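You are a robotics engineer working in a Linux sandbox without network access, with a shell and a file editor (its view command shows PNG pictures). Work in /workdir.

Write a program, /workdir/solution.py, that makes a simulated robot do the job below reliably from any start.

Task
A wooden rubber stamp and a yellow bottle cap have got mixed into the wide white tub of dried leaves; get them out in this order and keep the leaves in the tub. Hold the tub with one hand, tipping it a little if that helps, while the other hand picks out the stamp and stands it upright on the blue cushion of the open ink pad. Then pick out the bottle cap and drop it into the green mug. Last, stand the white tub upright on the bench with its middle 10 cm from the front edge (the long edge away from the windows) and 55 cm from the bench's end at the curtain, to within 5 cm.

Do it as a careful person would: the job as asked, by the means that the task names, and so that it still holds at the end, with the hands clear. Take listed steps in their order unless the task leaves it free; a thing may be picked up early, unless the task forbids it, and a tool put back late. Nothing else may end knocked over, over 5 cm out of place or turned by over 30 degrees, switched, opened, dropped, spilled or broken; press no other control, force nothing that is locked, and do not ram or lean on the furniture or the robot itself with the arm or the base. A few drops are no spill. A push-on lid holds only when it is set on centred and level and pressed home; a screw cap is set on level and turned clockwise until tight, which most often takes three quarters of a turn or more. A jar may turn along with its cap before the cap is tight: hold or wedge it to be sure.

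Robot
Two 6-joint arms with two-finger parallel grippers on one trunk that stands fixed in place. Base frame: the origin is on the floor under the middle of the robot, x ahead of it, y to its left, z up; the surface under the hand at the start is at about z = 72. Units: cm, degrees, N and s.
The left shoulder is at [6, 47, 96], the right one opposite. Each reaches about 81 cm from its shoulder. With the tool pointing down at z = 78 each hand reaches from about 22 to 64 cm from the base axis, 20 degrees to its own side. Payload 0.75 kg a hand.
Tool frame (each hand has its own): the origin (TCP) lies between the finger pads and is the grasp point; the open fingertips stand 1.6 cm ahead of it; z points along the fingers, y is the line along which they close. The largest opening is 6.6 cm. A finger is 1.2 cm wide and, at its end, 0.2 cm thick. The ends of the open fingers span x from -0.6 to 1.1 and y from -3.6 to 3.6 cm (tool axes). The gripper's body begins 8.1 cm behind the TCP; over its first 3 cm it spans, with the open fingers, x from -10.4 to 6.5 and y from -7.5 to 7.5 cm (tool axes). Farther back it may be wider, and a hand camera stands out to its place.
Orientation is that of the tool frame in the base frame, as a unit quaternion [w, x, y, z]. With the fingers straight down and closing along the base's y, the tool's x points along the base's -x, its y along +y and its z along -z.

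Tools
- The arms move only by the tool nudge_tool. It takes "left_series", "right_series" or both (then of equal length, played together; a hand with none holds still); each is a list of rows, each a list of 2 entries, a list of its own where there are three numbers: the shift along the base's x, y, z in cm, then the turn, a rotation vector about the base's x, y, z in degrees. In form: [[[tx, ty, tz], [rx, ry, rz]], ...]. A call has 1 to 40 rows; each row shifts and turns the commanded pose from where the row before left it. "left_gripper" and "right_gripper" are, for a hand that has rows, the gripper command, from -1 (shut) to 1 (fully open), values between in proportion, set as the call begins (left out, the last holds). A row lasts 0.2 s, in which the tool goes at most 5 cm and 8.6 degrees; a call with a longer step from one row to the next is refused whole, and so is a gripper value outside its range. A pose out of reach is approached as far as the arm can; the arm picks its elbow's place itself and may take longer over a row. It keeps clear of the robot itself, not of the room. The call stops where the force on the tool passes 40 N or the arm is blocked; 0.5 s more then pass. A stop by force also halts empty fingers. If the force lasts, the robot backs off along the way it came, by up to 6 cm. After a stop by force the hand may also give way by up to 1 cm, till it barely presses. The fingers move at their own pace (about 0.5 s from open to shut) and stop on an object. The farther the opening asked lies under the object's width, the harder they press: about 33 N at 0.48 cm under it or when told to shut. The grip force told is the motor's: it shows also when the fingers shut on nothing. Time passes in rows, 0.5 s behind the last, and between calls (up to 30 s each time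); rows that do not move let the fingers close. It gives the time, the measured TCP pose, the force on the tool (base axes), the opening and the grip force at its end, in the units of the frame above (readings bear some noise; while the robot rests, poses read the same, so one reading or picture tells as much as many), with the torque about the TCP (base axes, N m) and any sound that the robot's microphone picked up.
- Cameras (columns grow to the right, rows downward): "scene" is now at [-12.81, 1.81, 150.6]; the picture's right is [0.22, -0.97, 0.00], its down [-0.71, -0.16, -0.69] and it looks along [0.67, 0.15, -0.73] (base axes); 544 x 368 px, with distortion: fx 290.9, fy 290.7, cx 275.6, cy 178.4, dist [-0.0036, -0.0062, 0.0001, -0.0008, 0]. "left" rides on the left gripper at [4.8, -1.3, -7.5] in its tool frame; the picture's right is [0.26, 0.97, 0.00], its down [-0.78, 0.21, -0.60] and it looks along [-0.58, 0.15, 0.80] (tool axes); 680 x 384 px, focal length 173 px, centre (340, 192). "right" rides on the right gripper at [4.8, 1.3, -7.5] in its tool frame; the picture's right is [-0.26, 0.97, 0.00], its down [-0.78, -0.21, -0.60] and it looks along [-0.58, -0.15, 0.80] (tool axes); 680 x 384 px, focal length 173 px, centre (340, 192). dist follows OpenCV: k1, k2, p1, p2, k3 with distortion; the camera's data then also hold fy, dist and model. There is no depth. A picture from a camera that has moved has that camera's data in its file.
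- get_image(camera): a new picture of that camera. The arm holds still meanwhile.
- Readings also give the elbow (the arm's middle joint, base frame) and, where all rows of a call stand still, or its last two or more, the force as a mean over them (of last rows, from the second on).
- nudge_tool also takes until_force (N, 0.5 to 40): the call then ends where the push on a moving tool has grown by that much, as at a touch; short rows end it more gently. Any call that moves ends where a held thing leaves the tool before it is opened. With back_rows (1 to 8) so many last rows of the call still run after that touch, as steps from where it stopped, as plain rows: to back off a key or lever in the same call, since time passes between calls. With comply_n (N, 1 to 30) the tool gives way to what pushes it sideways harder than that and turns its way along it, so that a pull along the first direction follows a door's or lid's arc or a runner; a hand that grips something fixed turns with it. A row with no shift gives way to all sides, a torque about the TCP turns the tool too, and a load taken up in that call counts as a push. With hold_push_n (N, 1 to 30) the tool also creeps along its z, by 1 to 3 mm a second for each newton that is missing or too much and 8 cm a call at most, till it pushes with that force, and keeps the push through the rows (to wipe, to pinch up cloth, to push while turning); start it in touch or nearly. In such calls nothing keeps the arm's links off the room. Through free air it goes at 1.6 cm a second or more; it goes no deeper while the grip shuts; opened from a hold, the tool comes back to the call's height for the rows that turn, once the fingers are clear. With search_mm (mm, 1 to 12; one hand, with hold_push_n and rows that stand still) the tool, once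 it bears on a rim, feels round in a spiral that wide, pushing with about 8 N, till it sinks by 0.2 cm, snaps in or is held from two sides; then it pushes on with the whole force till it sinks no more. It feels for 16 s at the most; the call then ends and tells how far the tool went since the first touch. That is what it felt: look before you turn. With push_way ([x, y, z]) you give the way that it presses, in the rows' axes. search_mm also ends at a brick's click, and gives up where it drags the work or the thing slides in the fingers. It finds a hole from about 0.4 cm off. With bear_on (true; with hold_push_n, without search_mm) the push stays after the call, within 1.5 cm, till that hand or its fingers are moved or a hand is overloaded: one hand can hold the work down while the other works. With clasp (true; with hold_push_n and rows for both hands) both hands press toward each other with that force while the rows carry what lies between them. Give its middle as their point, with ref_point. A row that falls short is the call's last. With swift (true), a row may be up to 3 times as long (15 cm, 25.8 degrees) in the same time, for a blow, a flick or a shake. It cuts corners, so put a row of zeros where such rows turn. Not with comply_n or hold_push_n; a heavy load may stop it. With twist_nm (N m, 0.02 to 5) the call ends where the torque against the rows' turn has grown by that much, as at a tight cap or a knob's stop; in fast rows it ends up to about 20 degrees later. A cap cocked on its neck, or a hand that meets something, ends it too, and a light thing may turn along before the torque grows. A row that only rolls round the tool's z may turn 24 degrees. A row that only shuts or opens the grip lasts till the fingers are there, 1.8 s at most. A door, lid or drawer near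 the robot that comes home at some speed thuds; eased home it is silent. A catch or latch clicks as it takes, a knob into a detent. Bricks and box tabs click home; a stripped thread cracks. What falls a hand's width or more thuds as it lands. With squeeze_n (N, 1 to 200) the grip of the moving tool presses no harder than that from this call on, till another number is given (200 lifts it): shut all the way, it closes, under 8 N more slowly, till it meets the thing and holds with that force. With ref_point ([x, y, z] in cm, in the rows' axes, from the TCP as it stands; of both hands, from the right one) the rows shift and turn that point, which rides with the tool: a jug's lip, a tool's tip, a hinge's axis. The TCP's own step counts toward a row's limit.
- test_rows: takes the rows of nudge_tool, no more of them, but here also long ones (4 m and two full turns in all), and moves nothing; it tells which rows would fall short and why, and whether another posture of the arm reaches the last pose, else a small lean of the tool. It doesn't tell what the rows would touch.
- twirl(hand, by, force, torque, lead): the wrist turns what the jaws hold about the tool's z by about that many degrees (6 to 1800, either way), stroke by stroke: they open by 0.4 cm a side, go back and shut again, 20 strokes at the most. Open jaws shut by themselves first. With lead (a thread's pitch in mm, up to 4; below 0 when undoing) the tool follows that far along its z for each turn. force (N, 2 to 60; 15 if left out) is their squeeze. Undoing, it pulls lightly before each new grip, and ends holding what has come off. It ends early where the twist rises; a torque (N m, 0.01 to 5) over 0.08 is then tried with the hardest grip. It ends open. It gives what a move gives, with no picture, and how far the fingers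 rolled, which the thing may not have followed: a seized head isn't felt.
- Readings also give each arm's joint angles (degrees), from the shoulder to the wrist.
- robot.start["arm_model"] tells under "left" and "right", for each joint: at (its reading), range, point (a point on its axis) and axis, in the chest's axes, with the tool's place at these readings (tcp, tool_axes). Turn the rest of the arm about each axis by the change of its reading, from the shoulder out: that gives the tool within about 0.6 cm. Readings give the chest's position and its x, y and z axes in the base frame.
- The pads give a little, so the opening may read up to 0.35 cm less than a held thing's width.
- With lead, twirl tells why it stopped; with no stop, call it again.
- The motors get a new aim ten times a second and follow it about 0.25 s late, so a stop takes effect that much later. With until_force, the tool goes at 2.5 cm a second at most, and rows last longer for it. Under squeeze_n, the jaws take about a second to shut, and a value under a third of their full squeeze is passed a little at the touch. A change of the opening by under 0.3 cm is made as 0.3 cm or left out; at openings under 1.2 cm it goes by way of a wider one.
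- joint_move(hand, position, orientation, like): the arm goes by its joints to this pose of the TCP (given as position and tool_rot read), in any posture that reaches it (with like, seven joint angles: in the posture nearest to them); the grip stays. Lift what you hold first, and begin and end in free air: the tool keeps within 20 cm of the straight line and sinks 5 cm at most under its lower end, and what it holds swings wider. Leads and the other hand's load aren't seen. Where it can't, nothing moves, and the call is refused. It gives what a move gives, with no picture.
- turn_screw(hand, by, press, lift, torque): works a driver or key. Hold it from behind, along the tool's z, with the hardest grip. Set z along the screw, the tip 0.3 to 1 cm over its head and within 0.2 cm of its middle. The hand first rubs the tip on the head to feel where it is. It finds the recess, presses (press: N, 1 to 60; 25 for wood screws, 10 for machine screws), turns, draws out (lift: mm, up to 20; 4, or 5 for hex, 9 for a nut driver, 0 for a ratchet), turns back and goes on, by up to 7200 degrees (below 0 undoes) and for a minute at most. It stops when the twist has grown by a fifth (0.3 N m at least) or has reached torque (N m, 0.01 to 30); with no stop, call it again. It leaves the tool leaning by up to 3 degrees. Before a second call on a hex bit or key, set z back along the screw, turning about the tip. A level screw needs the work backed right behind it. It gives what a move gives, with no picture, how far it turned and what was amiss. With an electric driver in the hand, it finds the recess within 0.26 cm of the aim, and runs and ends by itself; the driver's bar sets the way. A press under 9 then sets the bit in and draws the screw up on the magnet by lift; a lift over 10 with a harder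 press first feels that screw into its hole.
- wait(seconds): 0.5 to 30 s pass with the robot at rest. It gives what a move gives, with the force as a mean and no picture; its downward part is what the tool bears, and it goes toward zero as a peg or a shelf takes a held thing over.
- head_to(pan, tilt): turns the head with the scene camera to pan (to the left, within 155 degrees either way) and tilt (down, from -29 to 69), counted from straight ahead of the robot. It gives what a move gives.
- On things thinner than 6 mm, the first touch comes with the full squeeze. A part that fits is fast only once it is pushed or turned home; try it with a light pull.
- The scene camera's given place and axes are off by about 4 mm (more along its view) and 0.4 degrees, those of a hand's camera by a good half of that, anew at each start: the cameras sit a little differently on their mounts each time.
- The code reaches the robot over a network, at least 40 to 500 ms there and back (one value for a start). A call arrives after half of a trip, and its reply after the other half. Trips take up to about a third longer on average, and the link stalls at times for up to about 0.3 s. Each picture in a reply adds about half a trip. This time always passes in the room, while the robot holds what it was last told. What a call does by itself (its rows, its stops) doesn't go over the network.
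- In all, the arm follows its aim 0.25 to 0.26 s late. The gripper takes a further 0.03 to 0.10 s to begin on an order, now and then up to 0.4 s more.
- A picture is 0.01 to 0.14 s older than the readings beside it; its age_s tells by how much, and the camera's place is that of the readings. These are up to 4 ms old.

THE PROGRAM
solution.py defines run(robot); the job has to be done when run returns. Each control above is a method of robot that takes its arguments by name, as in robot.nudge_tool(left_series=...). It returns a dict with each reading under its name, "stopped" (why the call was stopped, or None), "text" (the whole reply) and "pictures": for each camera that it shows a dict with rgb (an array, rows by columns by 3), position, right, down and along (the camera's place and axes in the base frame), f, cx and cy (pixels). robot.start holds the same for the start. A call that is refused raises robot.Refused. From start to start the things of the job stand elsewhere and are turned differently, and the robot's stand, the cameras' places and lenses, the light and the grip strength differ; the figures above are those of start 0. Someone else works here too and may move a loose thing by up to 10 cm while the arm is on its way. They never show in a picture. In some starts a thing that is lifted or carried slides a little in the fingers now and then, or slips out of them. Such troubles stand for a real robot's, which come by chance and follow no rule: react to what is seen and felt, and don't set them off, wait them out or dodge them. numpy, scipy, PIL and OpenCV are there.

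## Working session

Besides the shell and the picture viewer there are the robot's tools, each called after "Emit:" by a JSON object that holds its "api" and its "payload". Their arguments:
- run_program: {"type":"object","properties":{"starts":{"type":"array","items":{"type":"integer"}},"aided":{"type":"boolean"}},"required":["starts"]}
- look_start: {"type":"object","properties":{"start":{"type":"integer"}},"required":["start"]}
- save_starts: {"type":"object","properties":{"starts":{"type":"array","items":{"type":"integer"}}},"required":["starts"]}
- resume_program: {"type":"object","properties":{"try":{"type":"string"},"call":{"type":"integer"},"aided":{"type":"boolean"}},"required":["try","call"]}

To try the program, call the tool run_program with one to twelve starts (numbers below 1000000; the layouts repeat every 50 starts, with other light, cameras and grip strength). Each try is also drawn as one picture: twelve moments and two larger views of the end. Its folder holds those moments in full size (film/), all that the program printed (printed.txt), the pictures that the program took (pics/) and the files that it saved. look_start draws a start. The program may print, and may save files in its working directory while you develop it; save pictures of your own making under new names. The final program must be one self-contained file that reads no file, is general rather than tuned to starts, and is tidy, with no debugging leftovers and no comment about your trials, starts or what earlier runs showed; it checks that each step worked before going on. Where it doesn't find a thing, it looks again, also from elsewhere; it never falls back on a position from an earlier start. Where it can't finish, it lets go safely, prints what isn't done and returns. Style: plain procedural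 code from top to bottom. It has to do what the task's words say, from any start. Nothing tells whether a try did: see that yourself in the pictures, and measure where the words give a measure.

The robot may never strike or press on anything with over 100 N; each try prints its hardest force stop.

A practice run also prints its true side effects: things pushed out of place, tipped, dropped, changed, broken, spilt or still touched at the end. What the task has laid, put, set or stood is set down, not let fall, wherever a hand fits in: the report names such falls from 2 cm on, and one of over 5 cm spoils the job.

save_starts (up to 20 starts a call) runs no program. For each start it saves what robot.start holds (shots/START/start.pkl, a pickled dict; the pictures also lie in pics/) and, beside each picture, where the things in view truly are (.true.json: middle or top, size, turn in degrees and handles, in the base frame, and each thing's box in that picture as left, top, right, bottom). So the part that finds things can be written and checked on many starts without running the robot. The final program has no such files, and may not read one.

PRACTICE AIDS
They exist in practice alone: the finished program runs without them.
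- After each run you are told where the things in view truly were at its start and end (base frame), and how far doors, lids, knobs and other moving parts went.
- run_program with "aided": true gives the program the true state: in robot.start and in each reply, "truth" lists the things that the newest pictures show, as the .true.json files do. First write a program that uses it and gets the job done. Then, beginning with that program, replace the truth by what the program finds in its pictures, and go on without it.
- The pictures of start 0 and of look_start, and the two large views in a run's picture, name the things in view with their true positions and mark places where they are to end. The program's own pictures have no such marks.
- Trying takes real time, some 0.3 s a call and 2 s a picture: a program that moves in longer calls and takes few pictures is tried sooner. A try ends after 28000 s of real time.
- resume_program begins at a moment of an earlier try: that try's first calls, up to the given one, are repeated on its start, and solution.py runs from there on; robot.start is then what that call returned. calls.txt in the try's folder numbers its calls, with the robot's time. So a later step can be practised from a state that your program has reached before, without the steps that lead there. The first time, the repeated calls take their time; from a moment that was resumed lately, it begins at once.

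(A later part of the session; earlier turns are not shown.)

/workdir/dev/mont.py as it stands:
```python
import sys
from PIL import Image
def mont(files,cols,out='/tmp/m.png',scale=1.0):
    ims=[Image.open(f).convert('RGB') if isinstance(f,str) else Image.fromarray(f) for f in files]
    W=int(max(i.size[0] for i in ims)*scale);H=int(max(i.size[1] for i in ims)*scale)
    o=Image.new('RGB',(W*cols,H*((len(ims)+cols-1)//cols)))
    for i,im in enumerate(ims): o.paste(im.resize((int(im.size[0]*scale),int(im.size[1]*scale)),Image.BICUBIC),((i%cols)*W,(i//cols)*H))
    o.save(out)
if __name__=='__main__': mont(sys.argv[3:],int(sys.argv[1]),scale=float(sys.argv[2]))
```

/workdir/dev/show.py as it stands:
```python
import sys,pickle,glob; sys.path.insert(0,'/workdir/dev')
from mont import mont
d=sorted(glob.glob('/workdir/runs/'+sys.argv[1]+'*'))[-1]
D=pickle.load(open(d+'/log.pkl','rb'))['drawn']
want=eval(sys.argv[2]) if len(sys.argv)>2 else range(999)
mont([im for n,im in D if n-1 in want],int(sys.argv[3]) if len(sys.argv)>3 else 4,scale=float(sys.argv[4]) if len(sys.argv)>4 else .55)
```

View /tmp/m.png

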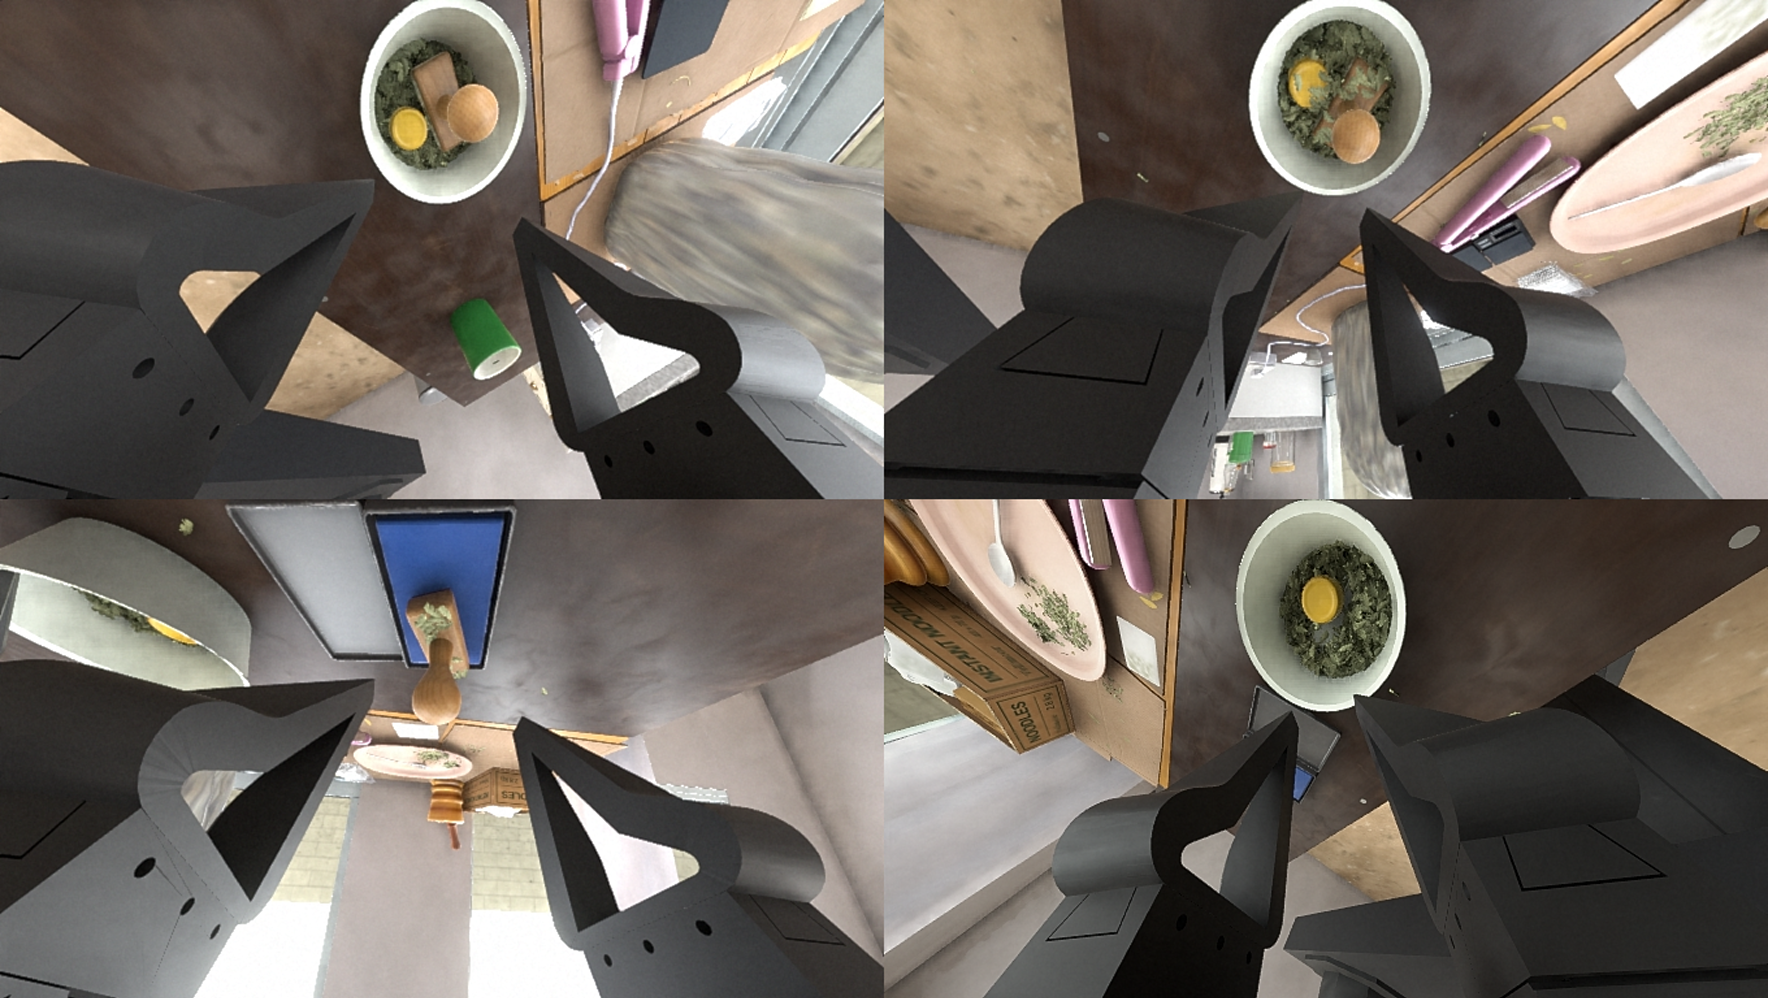

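```bash
cd /workdir && grep "   move" runs/009_start0/log.txt | cut -c1-120 | head -90; python - <<'E'
import pickle,numpy as np
np.set_printoptions(precision=2,suppress=True,linewidth=200)
M=pickle.load(open('/workdir/runs/009_start0/log.pkl','rb'))['moves']
# true aim is the running sum of the aim changes
for hand in ('left',):
    for h,a0,a1,plan,meas,l0,l1 in M[:60]:
        if h==hand: print('d',plan-(a0-np.array([.2,1,.5,.25,.25,.25])*l0),'l0',l0[:3],'l1',l1[:3],'err',meas-plan)
E
```

```text
 16.4    move left 0 left [0.07 0.05 -0.80] [0.48 0.47 -0.60]
 17.6    move left 1 left [-0.13 0.09 -0.76] [0.77 0.31 -0.12]
 22.7    move left 0 left [-0.20 0.19 -0.04] [0.53 0.47 0.31]
 46.9    move left 0 left [0.28 0.07 0.59] [-0.34 -0.34 0.26]
 48.2    move left 1 left [0.28 -0.13 0.34] [-0.63 -0.74 0.05]
 49.6    move left 2 left [0.02 -0.07 0.07] [-0.33 -0.20 0.13]
 52.2    move left 0 left [-0.14 0.39 -0.24] [0.22 0.42 0.14]
 53.5    move left 1 left [0.03 -0.12 -0.01] [0.25 -0.06 0.23]
 57.1    move left 0 left [0.08 -0.11 -0.32] [0.26 0.45 0.32]
 58.3    move left 1 left [0.08 -0.01 -0.39] [0.23 0.26 0.16]
 62.7    move left 0 left [0.05 -0.14 0.97] [-0.54 -0.73 -0.21]
 64.4    move left 1 left [-0.09 -0.14 0.30] [-0.32 -0.02 0.25]
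 68.0    move left 0 left [-0.23 0.07 -0.69] [0.58 0.43 0.22]
 74.0    move left 0 left [-0.25 0.04 0.03] [0.24 0.11 0.58]
 81.0    move left 0 left [0.03 -0.10 -0.14] [0.02 -0.13 -0.04]
 93.5    move left 0 left [-0.09 0.20 0.07] [0.25 0.33 0.11]
101.4    move right 0 left [0.02 0.04 -0.95] [-0.84 0.66 -0.34]
102.7    move right 1 left [-0.04 0.06 -0.50] [-0.06 0.68 -0.10]
105.3    move right 0 left [-0.03 -0.01 0.61] [0.59 -0.28 -0.16]
106.6    move right 1 left [-0.18 -0.21 -0.34] [-0.16 0.31 -0.08]
107.8    move right 2 left [-0.05 -0.12 -0.20] [-0.14 0.18 -0.23]
110.3    move right 0 left [0.15 0.17 0.11] [0.00 -0.43 0.07]
111.6    move right 1 left [0.22 0.14 0.13] [0.35 0.01 -0.19]
112.8    move right 2 left [-0.11 -0.14 -0.26] [-0.14 0.16 0.38]
122.0    move left 0 left [-0.03 0.10 -0.51] [0.09 0.44 -0.25]
123.3    move left 1 left [-0.09 0.08 -0.67] [0.38 0.52 0.23]
124.5    move left 2 left [-0.24 0.06 -0.67] [0.18 0.32 -0.31]
127.6    move left 0 left [0.39 -0.24 1.47] [-0.98 -1.17 0.26]
133.4    move left 0 left [0.03 0.04 -0.70] [0.61 0.71 0.16]
134.7    move left 1 left [0.17 -0.14 0.27] [-0.21 -0.03 -0.20]
141.6    move left 0 left [0.19 -0.15 1.25] [3.47 -0.28 0.46]
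145.4    move left 0 left [-0.26 0.18 0.18] [-0.08 0.31 -0.01]
146.6    move left 1 left [-0.10 0.27 -0.15] [0.32 -0.12 0.32]
149.6    move left 0 left [0.03 -0.07 0.04] [-0.32 -0.31 0.09]
153.7    move left 0 left [-0.22 -0.07 -0.06] [0.49 0.02 -0.22]
157.7    move right 0 left [0.03 -0.27 -1.30] [-0.81 1.26 0.11]
164.1    move right 0 left [-0.15 0.03 0.04] [-0.39 0.40 0.32]
175.7    move right 0 left [-0.12 0.05 -0.86] [-0.77 0.21 0.64]
177.0    move right 1 left [0.02 -0.05 -0.72] [-0.59 0.20 0.25]
195.4    move right 0 left [0.20 -0.04 -0.03] [-0.02 0.49 -0.25]
198.1    move right 0 left [-0.06 -0.21 0.61] [0.55 -0.17 0.11]
199.3    move right 1 left [-0.22 -0.10 -0.36] [0.08 0.01 0.02]
200.6    move right 2 left [0.20 0.05 0.04] [0.14 0.08 0.02]
203.2    move right 0 left [0.19 0.09 0.16] [0.26 -0.21 -0.03]
204.5    move right 1 left [0.08 0.04 -0.03] [0.02 -0.11 -0.12]
208.2    move right 0 left [0.10 0.10 -0.18] [-0.27 0.05 -0.51]
219.0    move right 0 left [0.26 0.06 0.17] [0.43 0.47 0.77]
220.5    move right 1 left [0.15 0.07 0.09] [0.36 -0.47 0.36]
223.8    move right 0 left [-0.24 -0.29 -1.22] [-1.00 0.90 0.04]
229.1    move right 0 left [-0.05 -0.23 0.21] [-0.34 0.02 0.15]
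235.5    move right 0 left [0.12 0.24 -0.08] [0.09 -0.26 -0.36]
242.1    move right 0 left [-0.17 -0.02 0.08] [-0.08 0.23 0.03]
250.8    move left 0 left [-0.04 0.19 -1.56] [1.81 1.00 0.00]
252.2    move left 1 left [0.06 0.02 -0.42] [-0.10 0.04 -0.01]
260.3    move left 0 left [-0.20 0.06 -0.15] [-0.24 0.61 0.36]
285.8    move left 0 left [-0.22 -0.12 0.06] [-0.48 0.53 -0.20]
304.5    move left 0 left [-0.11 0.05 -0.94] [0.54 0.02 -0.18]
305.8    move left 1 left [-0.14 -0.09 -0.34] [-0.14 0.37 -0.33]
313.9    move left 0 left [-0.19 -0.04 0.04] [-0.47 0.54 -0.09]
333.9    move left 0 left [-0.54 -0.05 -0.79] [0.53 0.35 -0.86]
335.4    move left 1 left [-0.10 -0.12 -0.48] [0.21 0.18 -0.35]
336.6    move left 2 left [-0.05 0.14 -0.61] [0.71 0.35 0.13]
338.9    move left 0 left [-0.13 -0.18 0.68] [-0.92 -0.01 -0.18]
340.1    move left 1 left [0.06 -0.02 -0.07] [0.06 -0.27 -0.15]
351.3    move right 0 left [-0.09 0.21 -0.88] [-0.67 0.80 -0.36]
352.5    move right 1 left [0.07 0.12 -0.01] [0.18 0.09 -0.01]
355.2    move right 0 left [0.06 0.01 0.24] [0.31 -0.25 -0.02]
358.1    move right 0 left [0.24 0.29 0.90] [0.92 -0.89 -0.44]
359.6    move right 1 left [0.34 0.39 0.80] [1.15 -1.03 -0.13]
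364.4    move right 0 left [-0.51 -0.62 -1.16] [-1.75 0.80 0.42]
381.8    move right 0 left [-0.38 -0.04 -0.36] [-0.13 0.31 0.33]
383.0    move right 1 left [-0.03 -0.02 -0.09] [0.04 0.01 0.05]
386.5    move right 0 left [-0.14 -0.21 -0.38] [-0.21 0.05 -0.39]
393.1    move left 0 left [-0.05 0.30 -0.82] [0.48 0.50 -0.20]
400.2    move left 0 left [-0.19 -0.05 0.05] [-0.29 0.37 -0.01]
414.2    move right 0 left [-0.08 -0.25 -0.70] [-0.73 0.33 0.27]
415.4    move right 1 left [-0.02 -0.06 -0.61] [-0.35 0.21 -0.11]
416.7    move right 2 left [-0.13 -0.03 -0.08] [-0.24 0.37 0.14]
419.1    move right 0 left [-0.07 0.03 0.13] [0.32 -0.08 0.02]
422.6    move right 0 left [-0.09 0.12 -0.22] [-0.20 0.34 -0.02]
423.8    move right 1 left [0.00 0.05 0.15] [0.08 0.12 -0.16]
428.6    move right 0 left [0.04 0.19 0.17] [0.22 -0.18 -0.16]
429.9    move right 1 left [0.02 0.19 0.11] [0.20 -0.18 0.00]
433.2    move right 0 left [-0.16 0.11 -0.30] [-0.37 0.05 0.12]
439.6    move right 0 left [-0.09 -0.00 0.16] [-0.15 0.20 -0.43]
d [ 36.73 -27.15  40.77  -0.   -14.35  56.73] l0 [0. 0. 0.] l1 [ 1. -1.  1.] err [ 0.67 -0.33 -0.33 -1.07  0.82  0.93]
d [-38.37  58.72 -55.64  12.08 -21.94  59.58] l0 [-1.   -0.67  1.  ] l1 [-1.  1. -1.] err [ 0.58  0.85  0.05 -1.3   0.46  1.44]
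d [-0.58 -0.85 -0.05  1.3  -0.46 -1.44] l0 [-1.    0.15 -1.  ] l1 [-1. -1. -1.] err [ 0.19  0.92 -0.31 -0.38 -0.1   0.94]
d [-0.19 -0.92  0.31  0.38  0.1  -0.94] l0 [-1.   -1.   -0.38] l1 [-1. -1.  1.] err [-0.12  0.69  0.05  0.25  0.06 -0.05]
d [  3.27 -16.14  20.44 -14.81  11.31 -42.54] l0 [-0.42 -1.    0.89] l1 [ 1. -1.  1.] err [-1.01  0.1  -2.19  2.33  2.42 -2.53]
d [ 1.01 -0.1   2.19 -2.33 -2.42  2.53] l0 [ 1. -1.  1.] l1 [ 1. -1.  1.] err [-0.04 -0.03  0.1   0.03  0.63 -0.38]
d [ 13.94 -16.15  25.61  -1.51  -9.56  15.35] l0 [ 1.   -0.97  0.8 ] l1 [ 1. -1.  1.] err [ 0.41 -0.52 -0.53 -0.87  0.75  0.65]
d [-19.87  29.92 -48.49   2.95  18.12 -21.64] l0 [-1.   -0.48  1.  ] l1 [-1.  1. -1.] err [-0.31 -0.69  1.38  0.79 -1.29 -0.74]
d [  2.29   4.    -0.2   13.6  -16.95  53.45] l0 [ 0.53  1.   -1.  ] l1 [ 1.  1. -1.] err [ 0.27  0.27 -0.7  -1.45  0.51  1.42]
d [  5.89  -5.25  14.74 -24.73 -11.14  -3.39] l0 [-0.35  0.73  0.4 ] l1 [ 1. -1.  1.] err [ 0.09  0.44  0.01  0.24 -0.06 -0.84]
d [ 0.57  4.36 -0.7  -1.56 -3.73  2.94] l0 [ 0.55 -1.    0.98] l1 [ 1.  1. -1.] err [ 0.24 -0.58 -0.01  0.05  0.11 -0.08]
d [-0.24  0.58  0.01 -0.05 -0.11  0.08] l0 [-0.19  1.   -0.98] l1 [-1.    1.   -0.88] err [ 0.08 -0.27  0.05 -0.09 -0.72  0.25]
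d [-0.08  0.27 -0.05  0.09  0.72 -0.25] l0 [-1.    1.   -0.97] l1 [-1.  1. -1.] err [-0.02 -0.13  0.22 -0.17 -0.47  0.03]
d [ 0.43  3.96 -1.46 -0.91 -2.09  1.7 ] l0 [-0.9  1.  -1. ] l1 [ 1.  1. -1.] err [ 0.23 -0.23  0.9  -0.33 -0.16  0.32]
d [-0.23  0.23 -0.9   0.33  0.16 -0.32] l0 [-0.13  1.   -1.  ] l1 [-1.  1. -1.] err [-0.18  0.22 -0.49  0.65  0.27 -0.86]
d [ 0.22 -0.79 -0.09  0.04  0.81 -0.12] l0 [-0.12  0.78 -0.01] l1 [ 1.   -1.   -0.95] err [-0.02  0.81 -1.05  0.17  0.66 -0.61]
d [ 0.02 -0.81  1.05 -0.17 -0.66  0.61] l0 [ 1. -1.  1.] l1 [ 1. -1.  1.] err [ 0.04  0.68 -0.6   0.1   0.23 -0.24]
d [-1.91 -8.92 17.16 -2.17 -8.65  1.55] l0 [ 0.81 -1.    1.  ] l1 [-1. -1.  1.] err [ 0.18 -0.53  0.14 -0.67  0.05  0.94]
d [-0.18  1.6  -0.13  0.16 -1.09 -0.33] l0 [-1.   -0.47  0.71] l1 [-1.    1.   -0.57] err [-0.1  -1.23  0.39  0.21 -0.05 -0.01]
d [ 0.1   1.23 -0.39 -0.21  0.05  0.01] l0 [-0.49  1.   -1.  ] l1 [ 0.53  1.   -1.  ] err [-0.15 -0.39  0.16 -0.13 -0.07 -0.33]
d [-0.9  -8.25  2.16  2.96  5.66 -4.2 ] l0 [ 1.  1. -1.] l1 [-1. -1.  1.] err [-0.21  0.65  0.16  0.3  -0.18 -0.6 ]
d [ 34.25 -47.03  26.28  13.92  40.62 -60.43] l0 [ 0.05 -1.    0.69] l1 [ 1. -1.  1.] err [-1.4   0.24 -2.95  1.59  2.62 -1.46]
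d [ 1.4  -0.24  2.95 -1.59 -2.62  1.46] l0 [ 1. -1.  1.] l1 [ 1. -1.  1.] err [-0.2  -0.38  0.3   0.21  0.24 -0.83]
d [-34.3   56.72 -56.05   1.79 -14.98  14.6 ] l0 [ 1.   -0.62  0.39] l1 [-1.  1. -1.] err [-0.06 -0.08  1.86  0.06 -1.26  0.47]
d [ 0.06  0.08 -1.86 -0.06  1.26 -0.47] l0 [-0.69  1.   -1.  ] l1 [-0.08  1.   -1.  ] err [-0.08  0.24 -0.16  0.14 -0.15 -0.08]
d [ 34.71 -56.59  55.79  -2.42  15.27 -13.4 ] l0 [ 0.34  0.76 -0.68] l1 [ 1. -1.  1.] err [-1.28 -0.47 -1.42  0.18  0.96 -1.35]
d [ 1.28  0.47  1.42 -0.18 -0.96  1.35] l0 [ 1.   -0.53  1.  ] l1 [1. 1. 1.] err [ 0.23 -0.03 -0.11  0.16  0.52  0.09]
d [-21.    53.76 -36.07 -41.59 -33.18  91.87] l0 [-0.17  1.    1.  ] l1 [-1.  1. -1.] err [ 0.48  0.43  0.61 -1.75  0.62  1.21]
d [-1.62  3.84 -2.83 -0.06 -2.54 -0.91] l0 [-1.    0.57 -1.  ] l1 [-1.  1. -1.] err [ 0.17  0.67 -0.23 -0.31  0.28  0.53]
d [-0.17 -0.67  0.23  0.31 -0.28 -0.53] l0 [-1.    0.33 -0.53] l1 [-1. -1.  1.] err [-0.02  0.7  -0.05  0.02 -0.14 -0.23]
d [ 0.02 -0.7   0.05 -0.02  0.14  0.23] l0 [-0.88 -1.    1.  ] l1 [-0.64 -1.    1.  ] err [-0.05  0.57  0.29 -0.46 -0.2   0.77]
d [-1.72  4.24 -4.56  0.4  -1.09 -2.25] l0 [-0.41 -1.    0.41] l1 [-1.  1. -1.] err [ 0.03 -1.46  0.14 -0.18 -0.27  0.03]
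d [ 0.   -6.94 -0.73  5.08  5.91 -7.05] l0 [0. 0. 0.] l1 [ 0. -1. -1.] err [ 0.02  1.02 -0.71  0.43  0.42 -0.68]
d [-0.02 -1.02  0.71 -0.43 -0.42  0.68] l0 [-0.09 -1.    0.43] l1 [-0.28 -1.    1.  ] err [ 0.06  0.19 -0.84  0.04  0.58 -0.09]
d [  -5.44  -25.25   45.46   92.1   -14.11 -168.08] l0 [-0.61 -1.    1.  ] l1 [-1. -1.  1.] err [-1.25 -0.12 -2.62 -2.26  5.43  3.7 ]
d [  3.75   2.04   8.97  17.22 -16.02 -21.03] l0 [ 1.   -0.88  1.  ] l1 [1. 1. 1.] err [ 0.08 -0.72  0.57 -1.   -0.15  0.99]
d [-0.08  0.72 -0.57  1.    0.15 -0.99] l0 [ 0.61  1.   -0.15] l1 [-0.16  1.   -1.  ] err [ 0.    0.08  0.42  1.06  0.31 -1.24]
d [-0.47  5.11 -2.28  5.6  -1.35 -5.86] l0 [-0.16  0.92 -1.  ] l1 [-1.  1. -1.] err [-0.06 -0.02  0.1   1.12 -0.06 -1.37]
d [ -4.12 -11.18   5.14 -14.3    4.14  12.05] l0 [-0.71  1.   -1.  ] l1 [-1. -1.  1.] err [-0.47  0.04  0.09 -0.07  0.47  0.09]
d [ 31.63 -27.03 -11.32 -64.13  50.07  91.38] l0 [ 1.   -1.    0.82] l1 [ 1. -1. -1.] err [-0.05  0.54 -1.38 -0.48  0.99 -0.37]
```

```bash
cd /workdir && python dev/show.py 009 "[29,38,39,40,41,42,43,44,45,47,48,49,51,52,53,54]" 4 0.6
```

```text
(no output)
```

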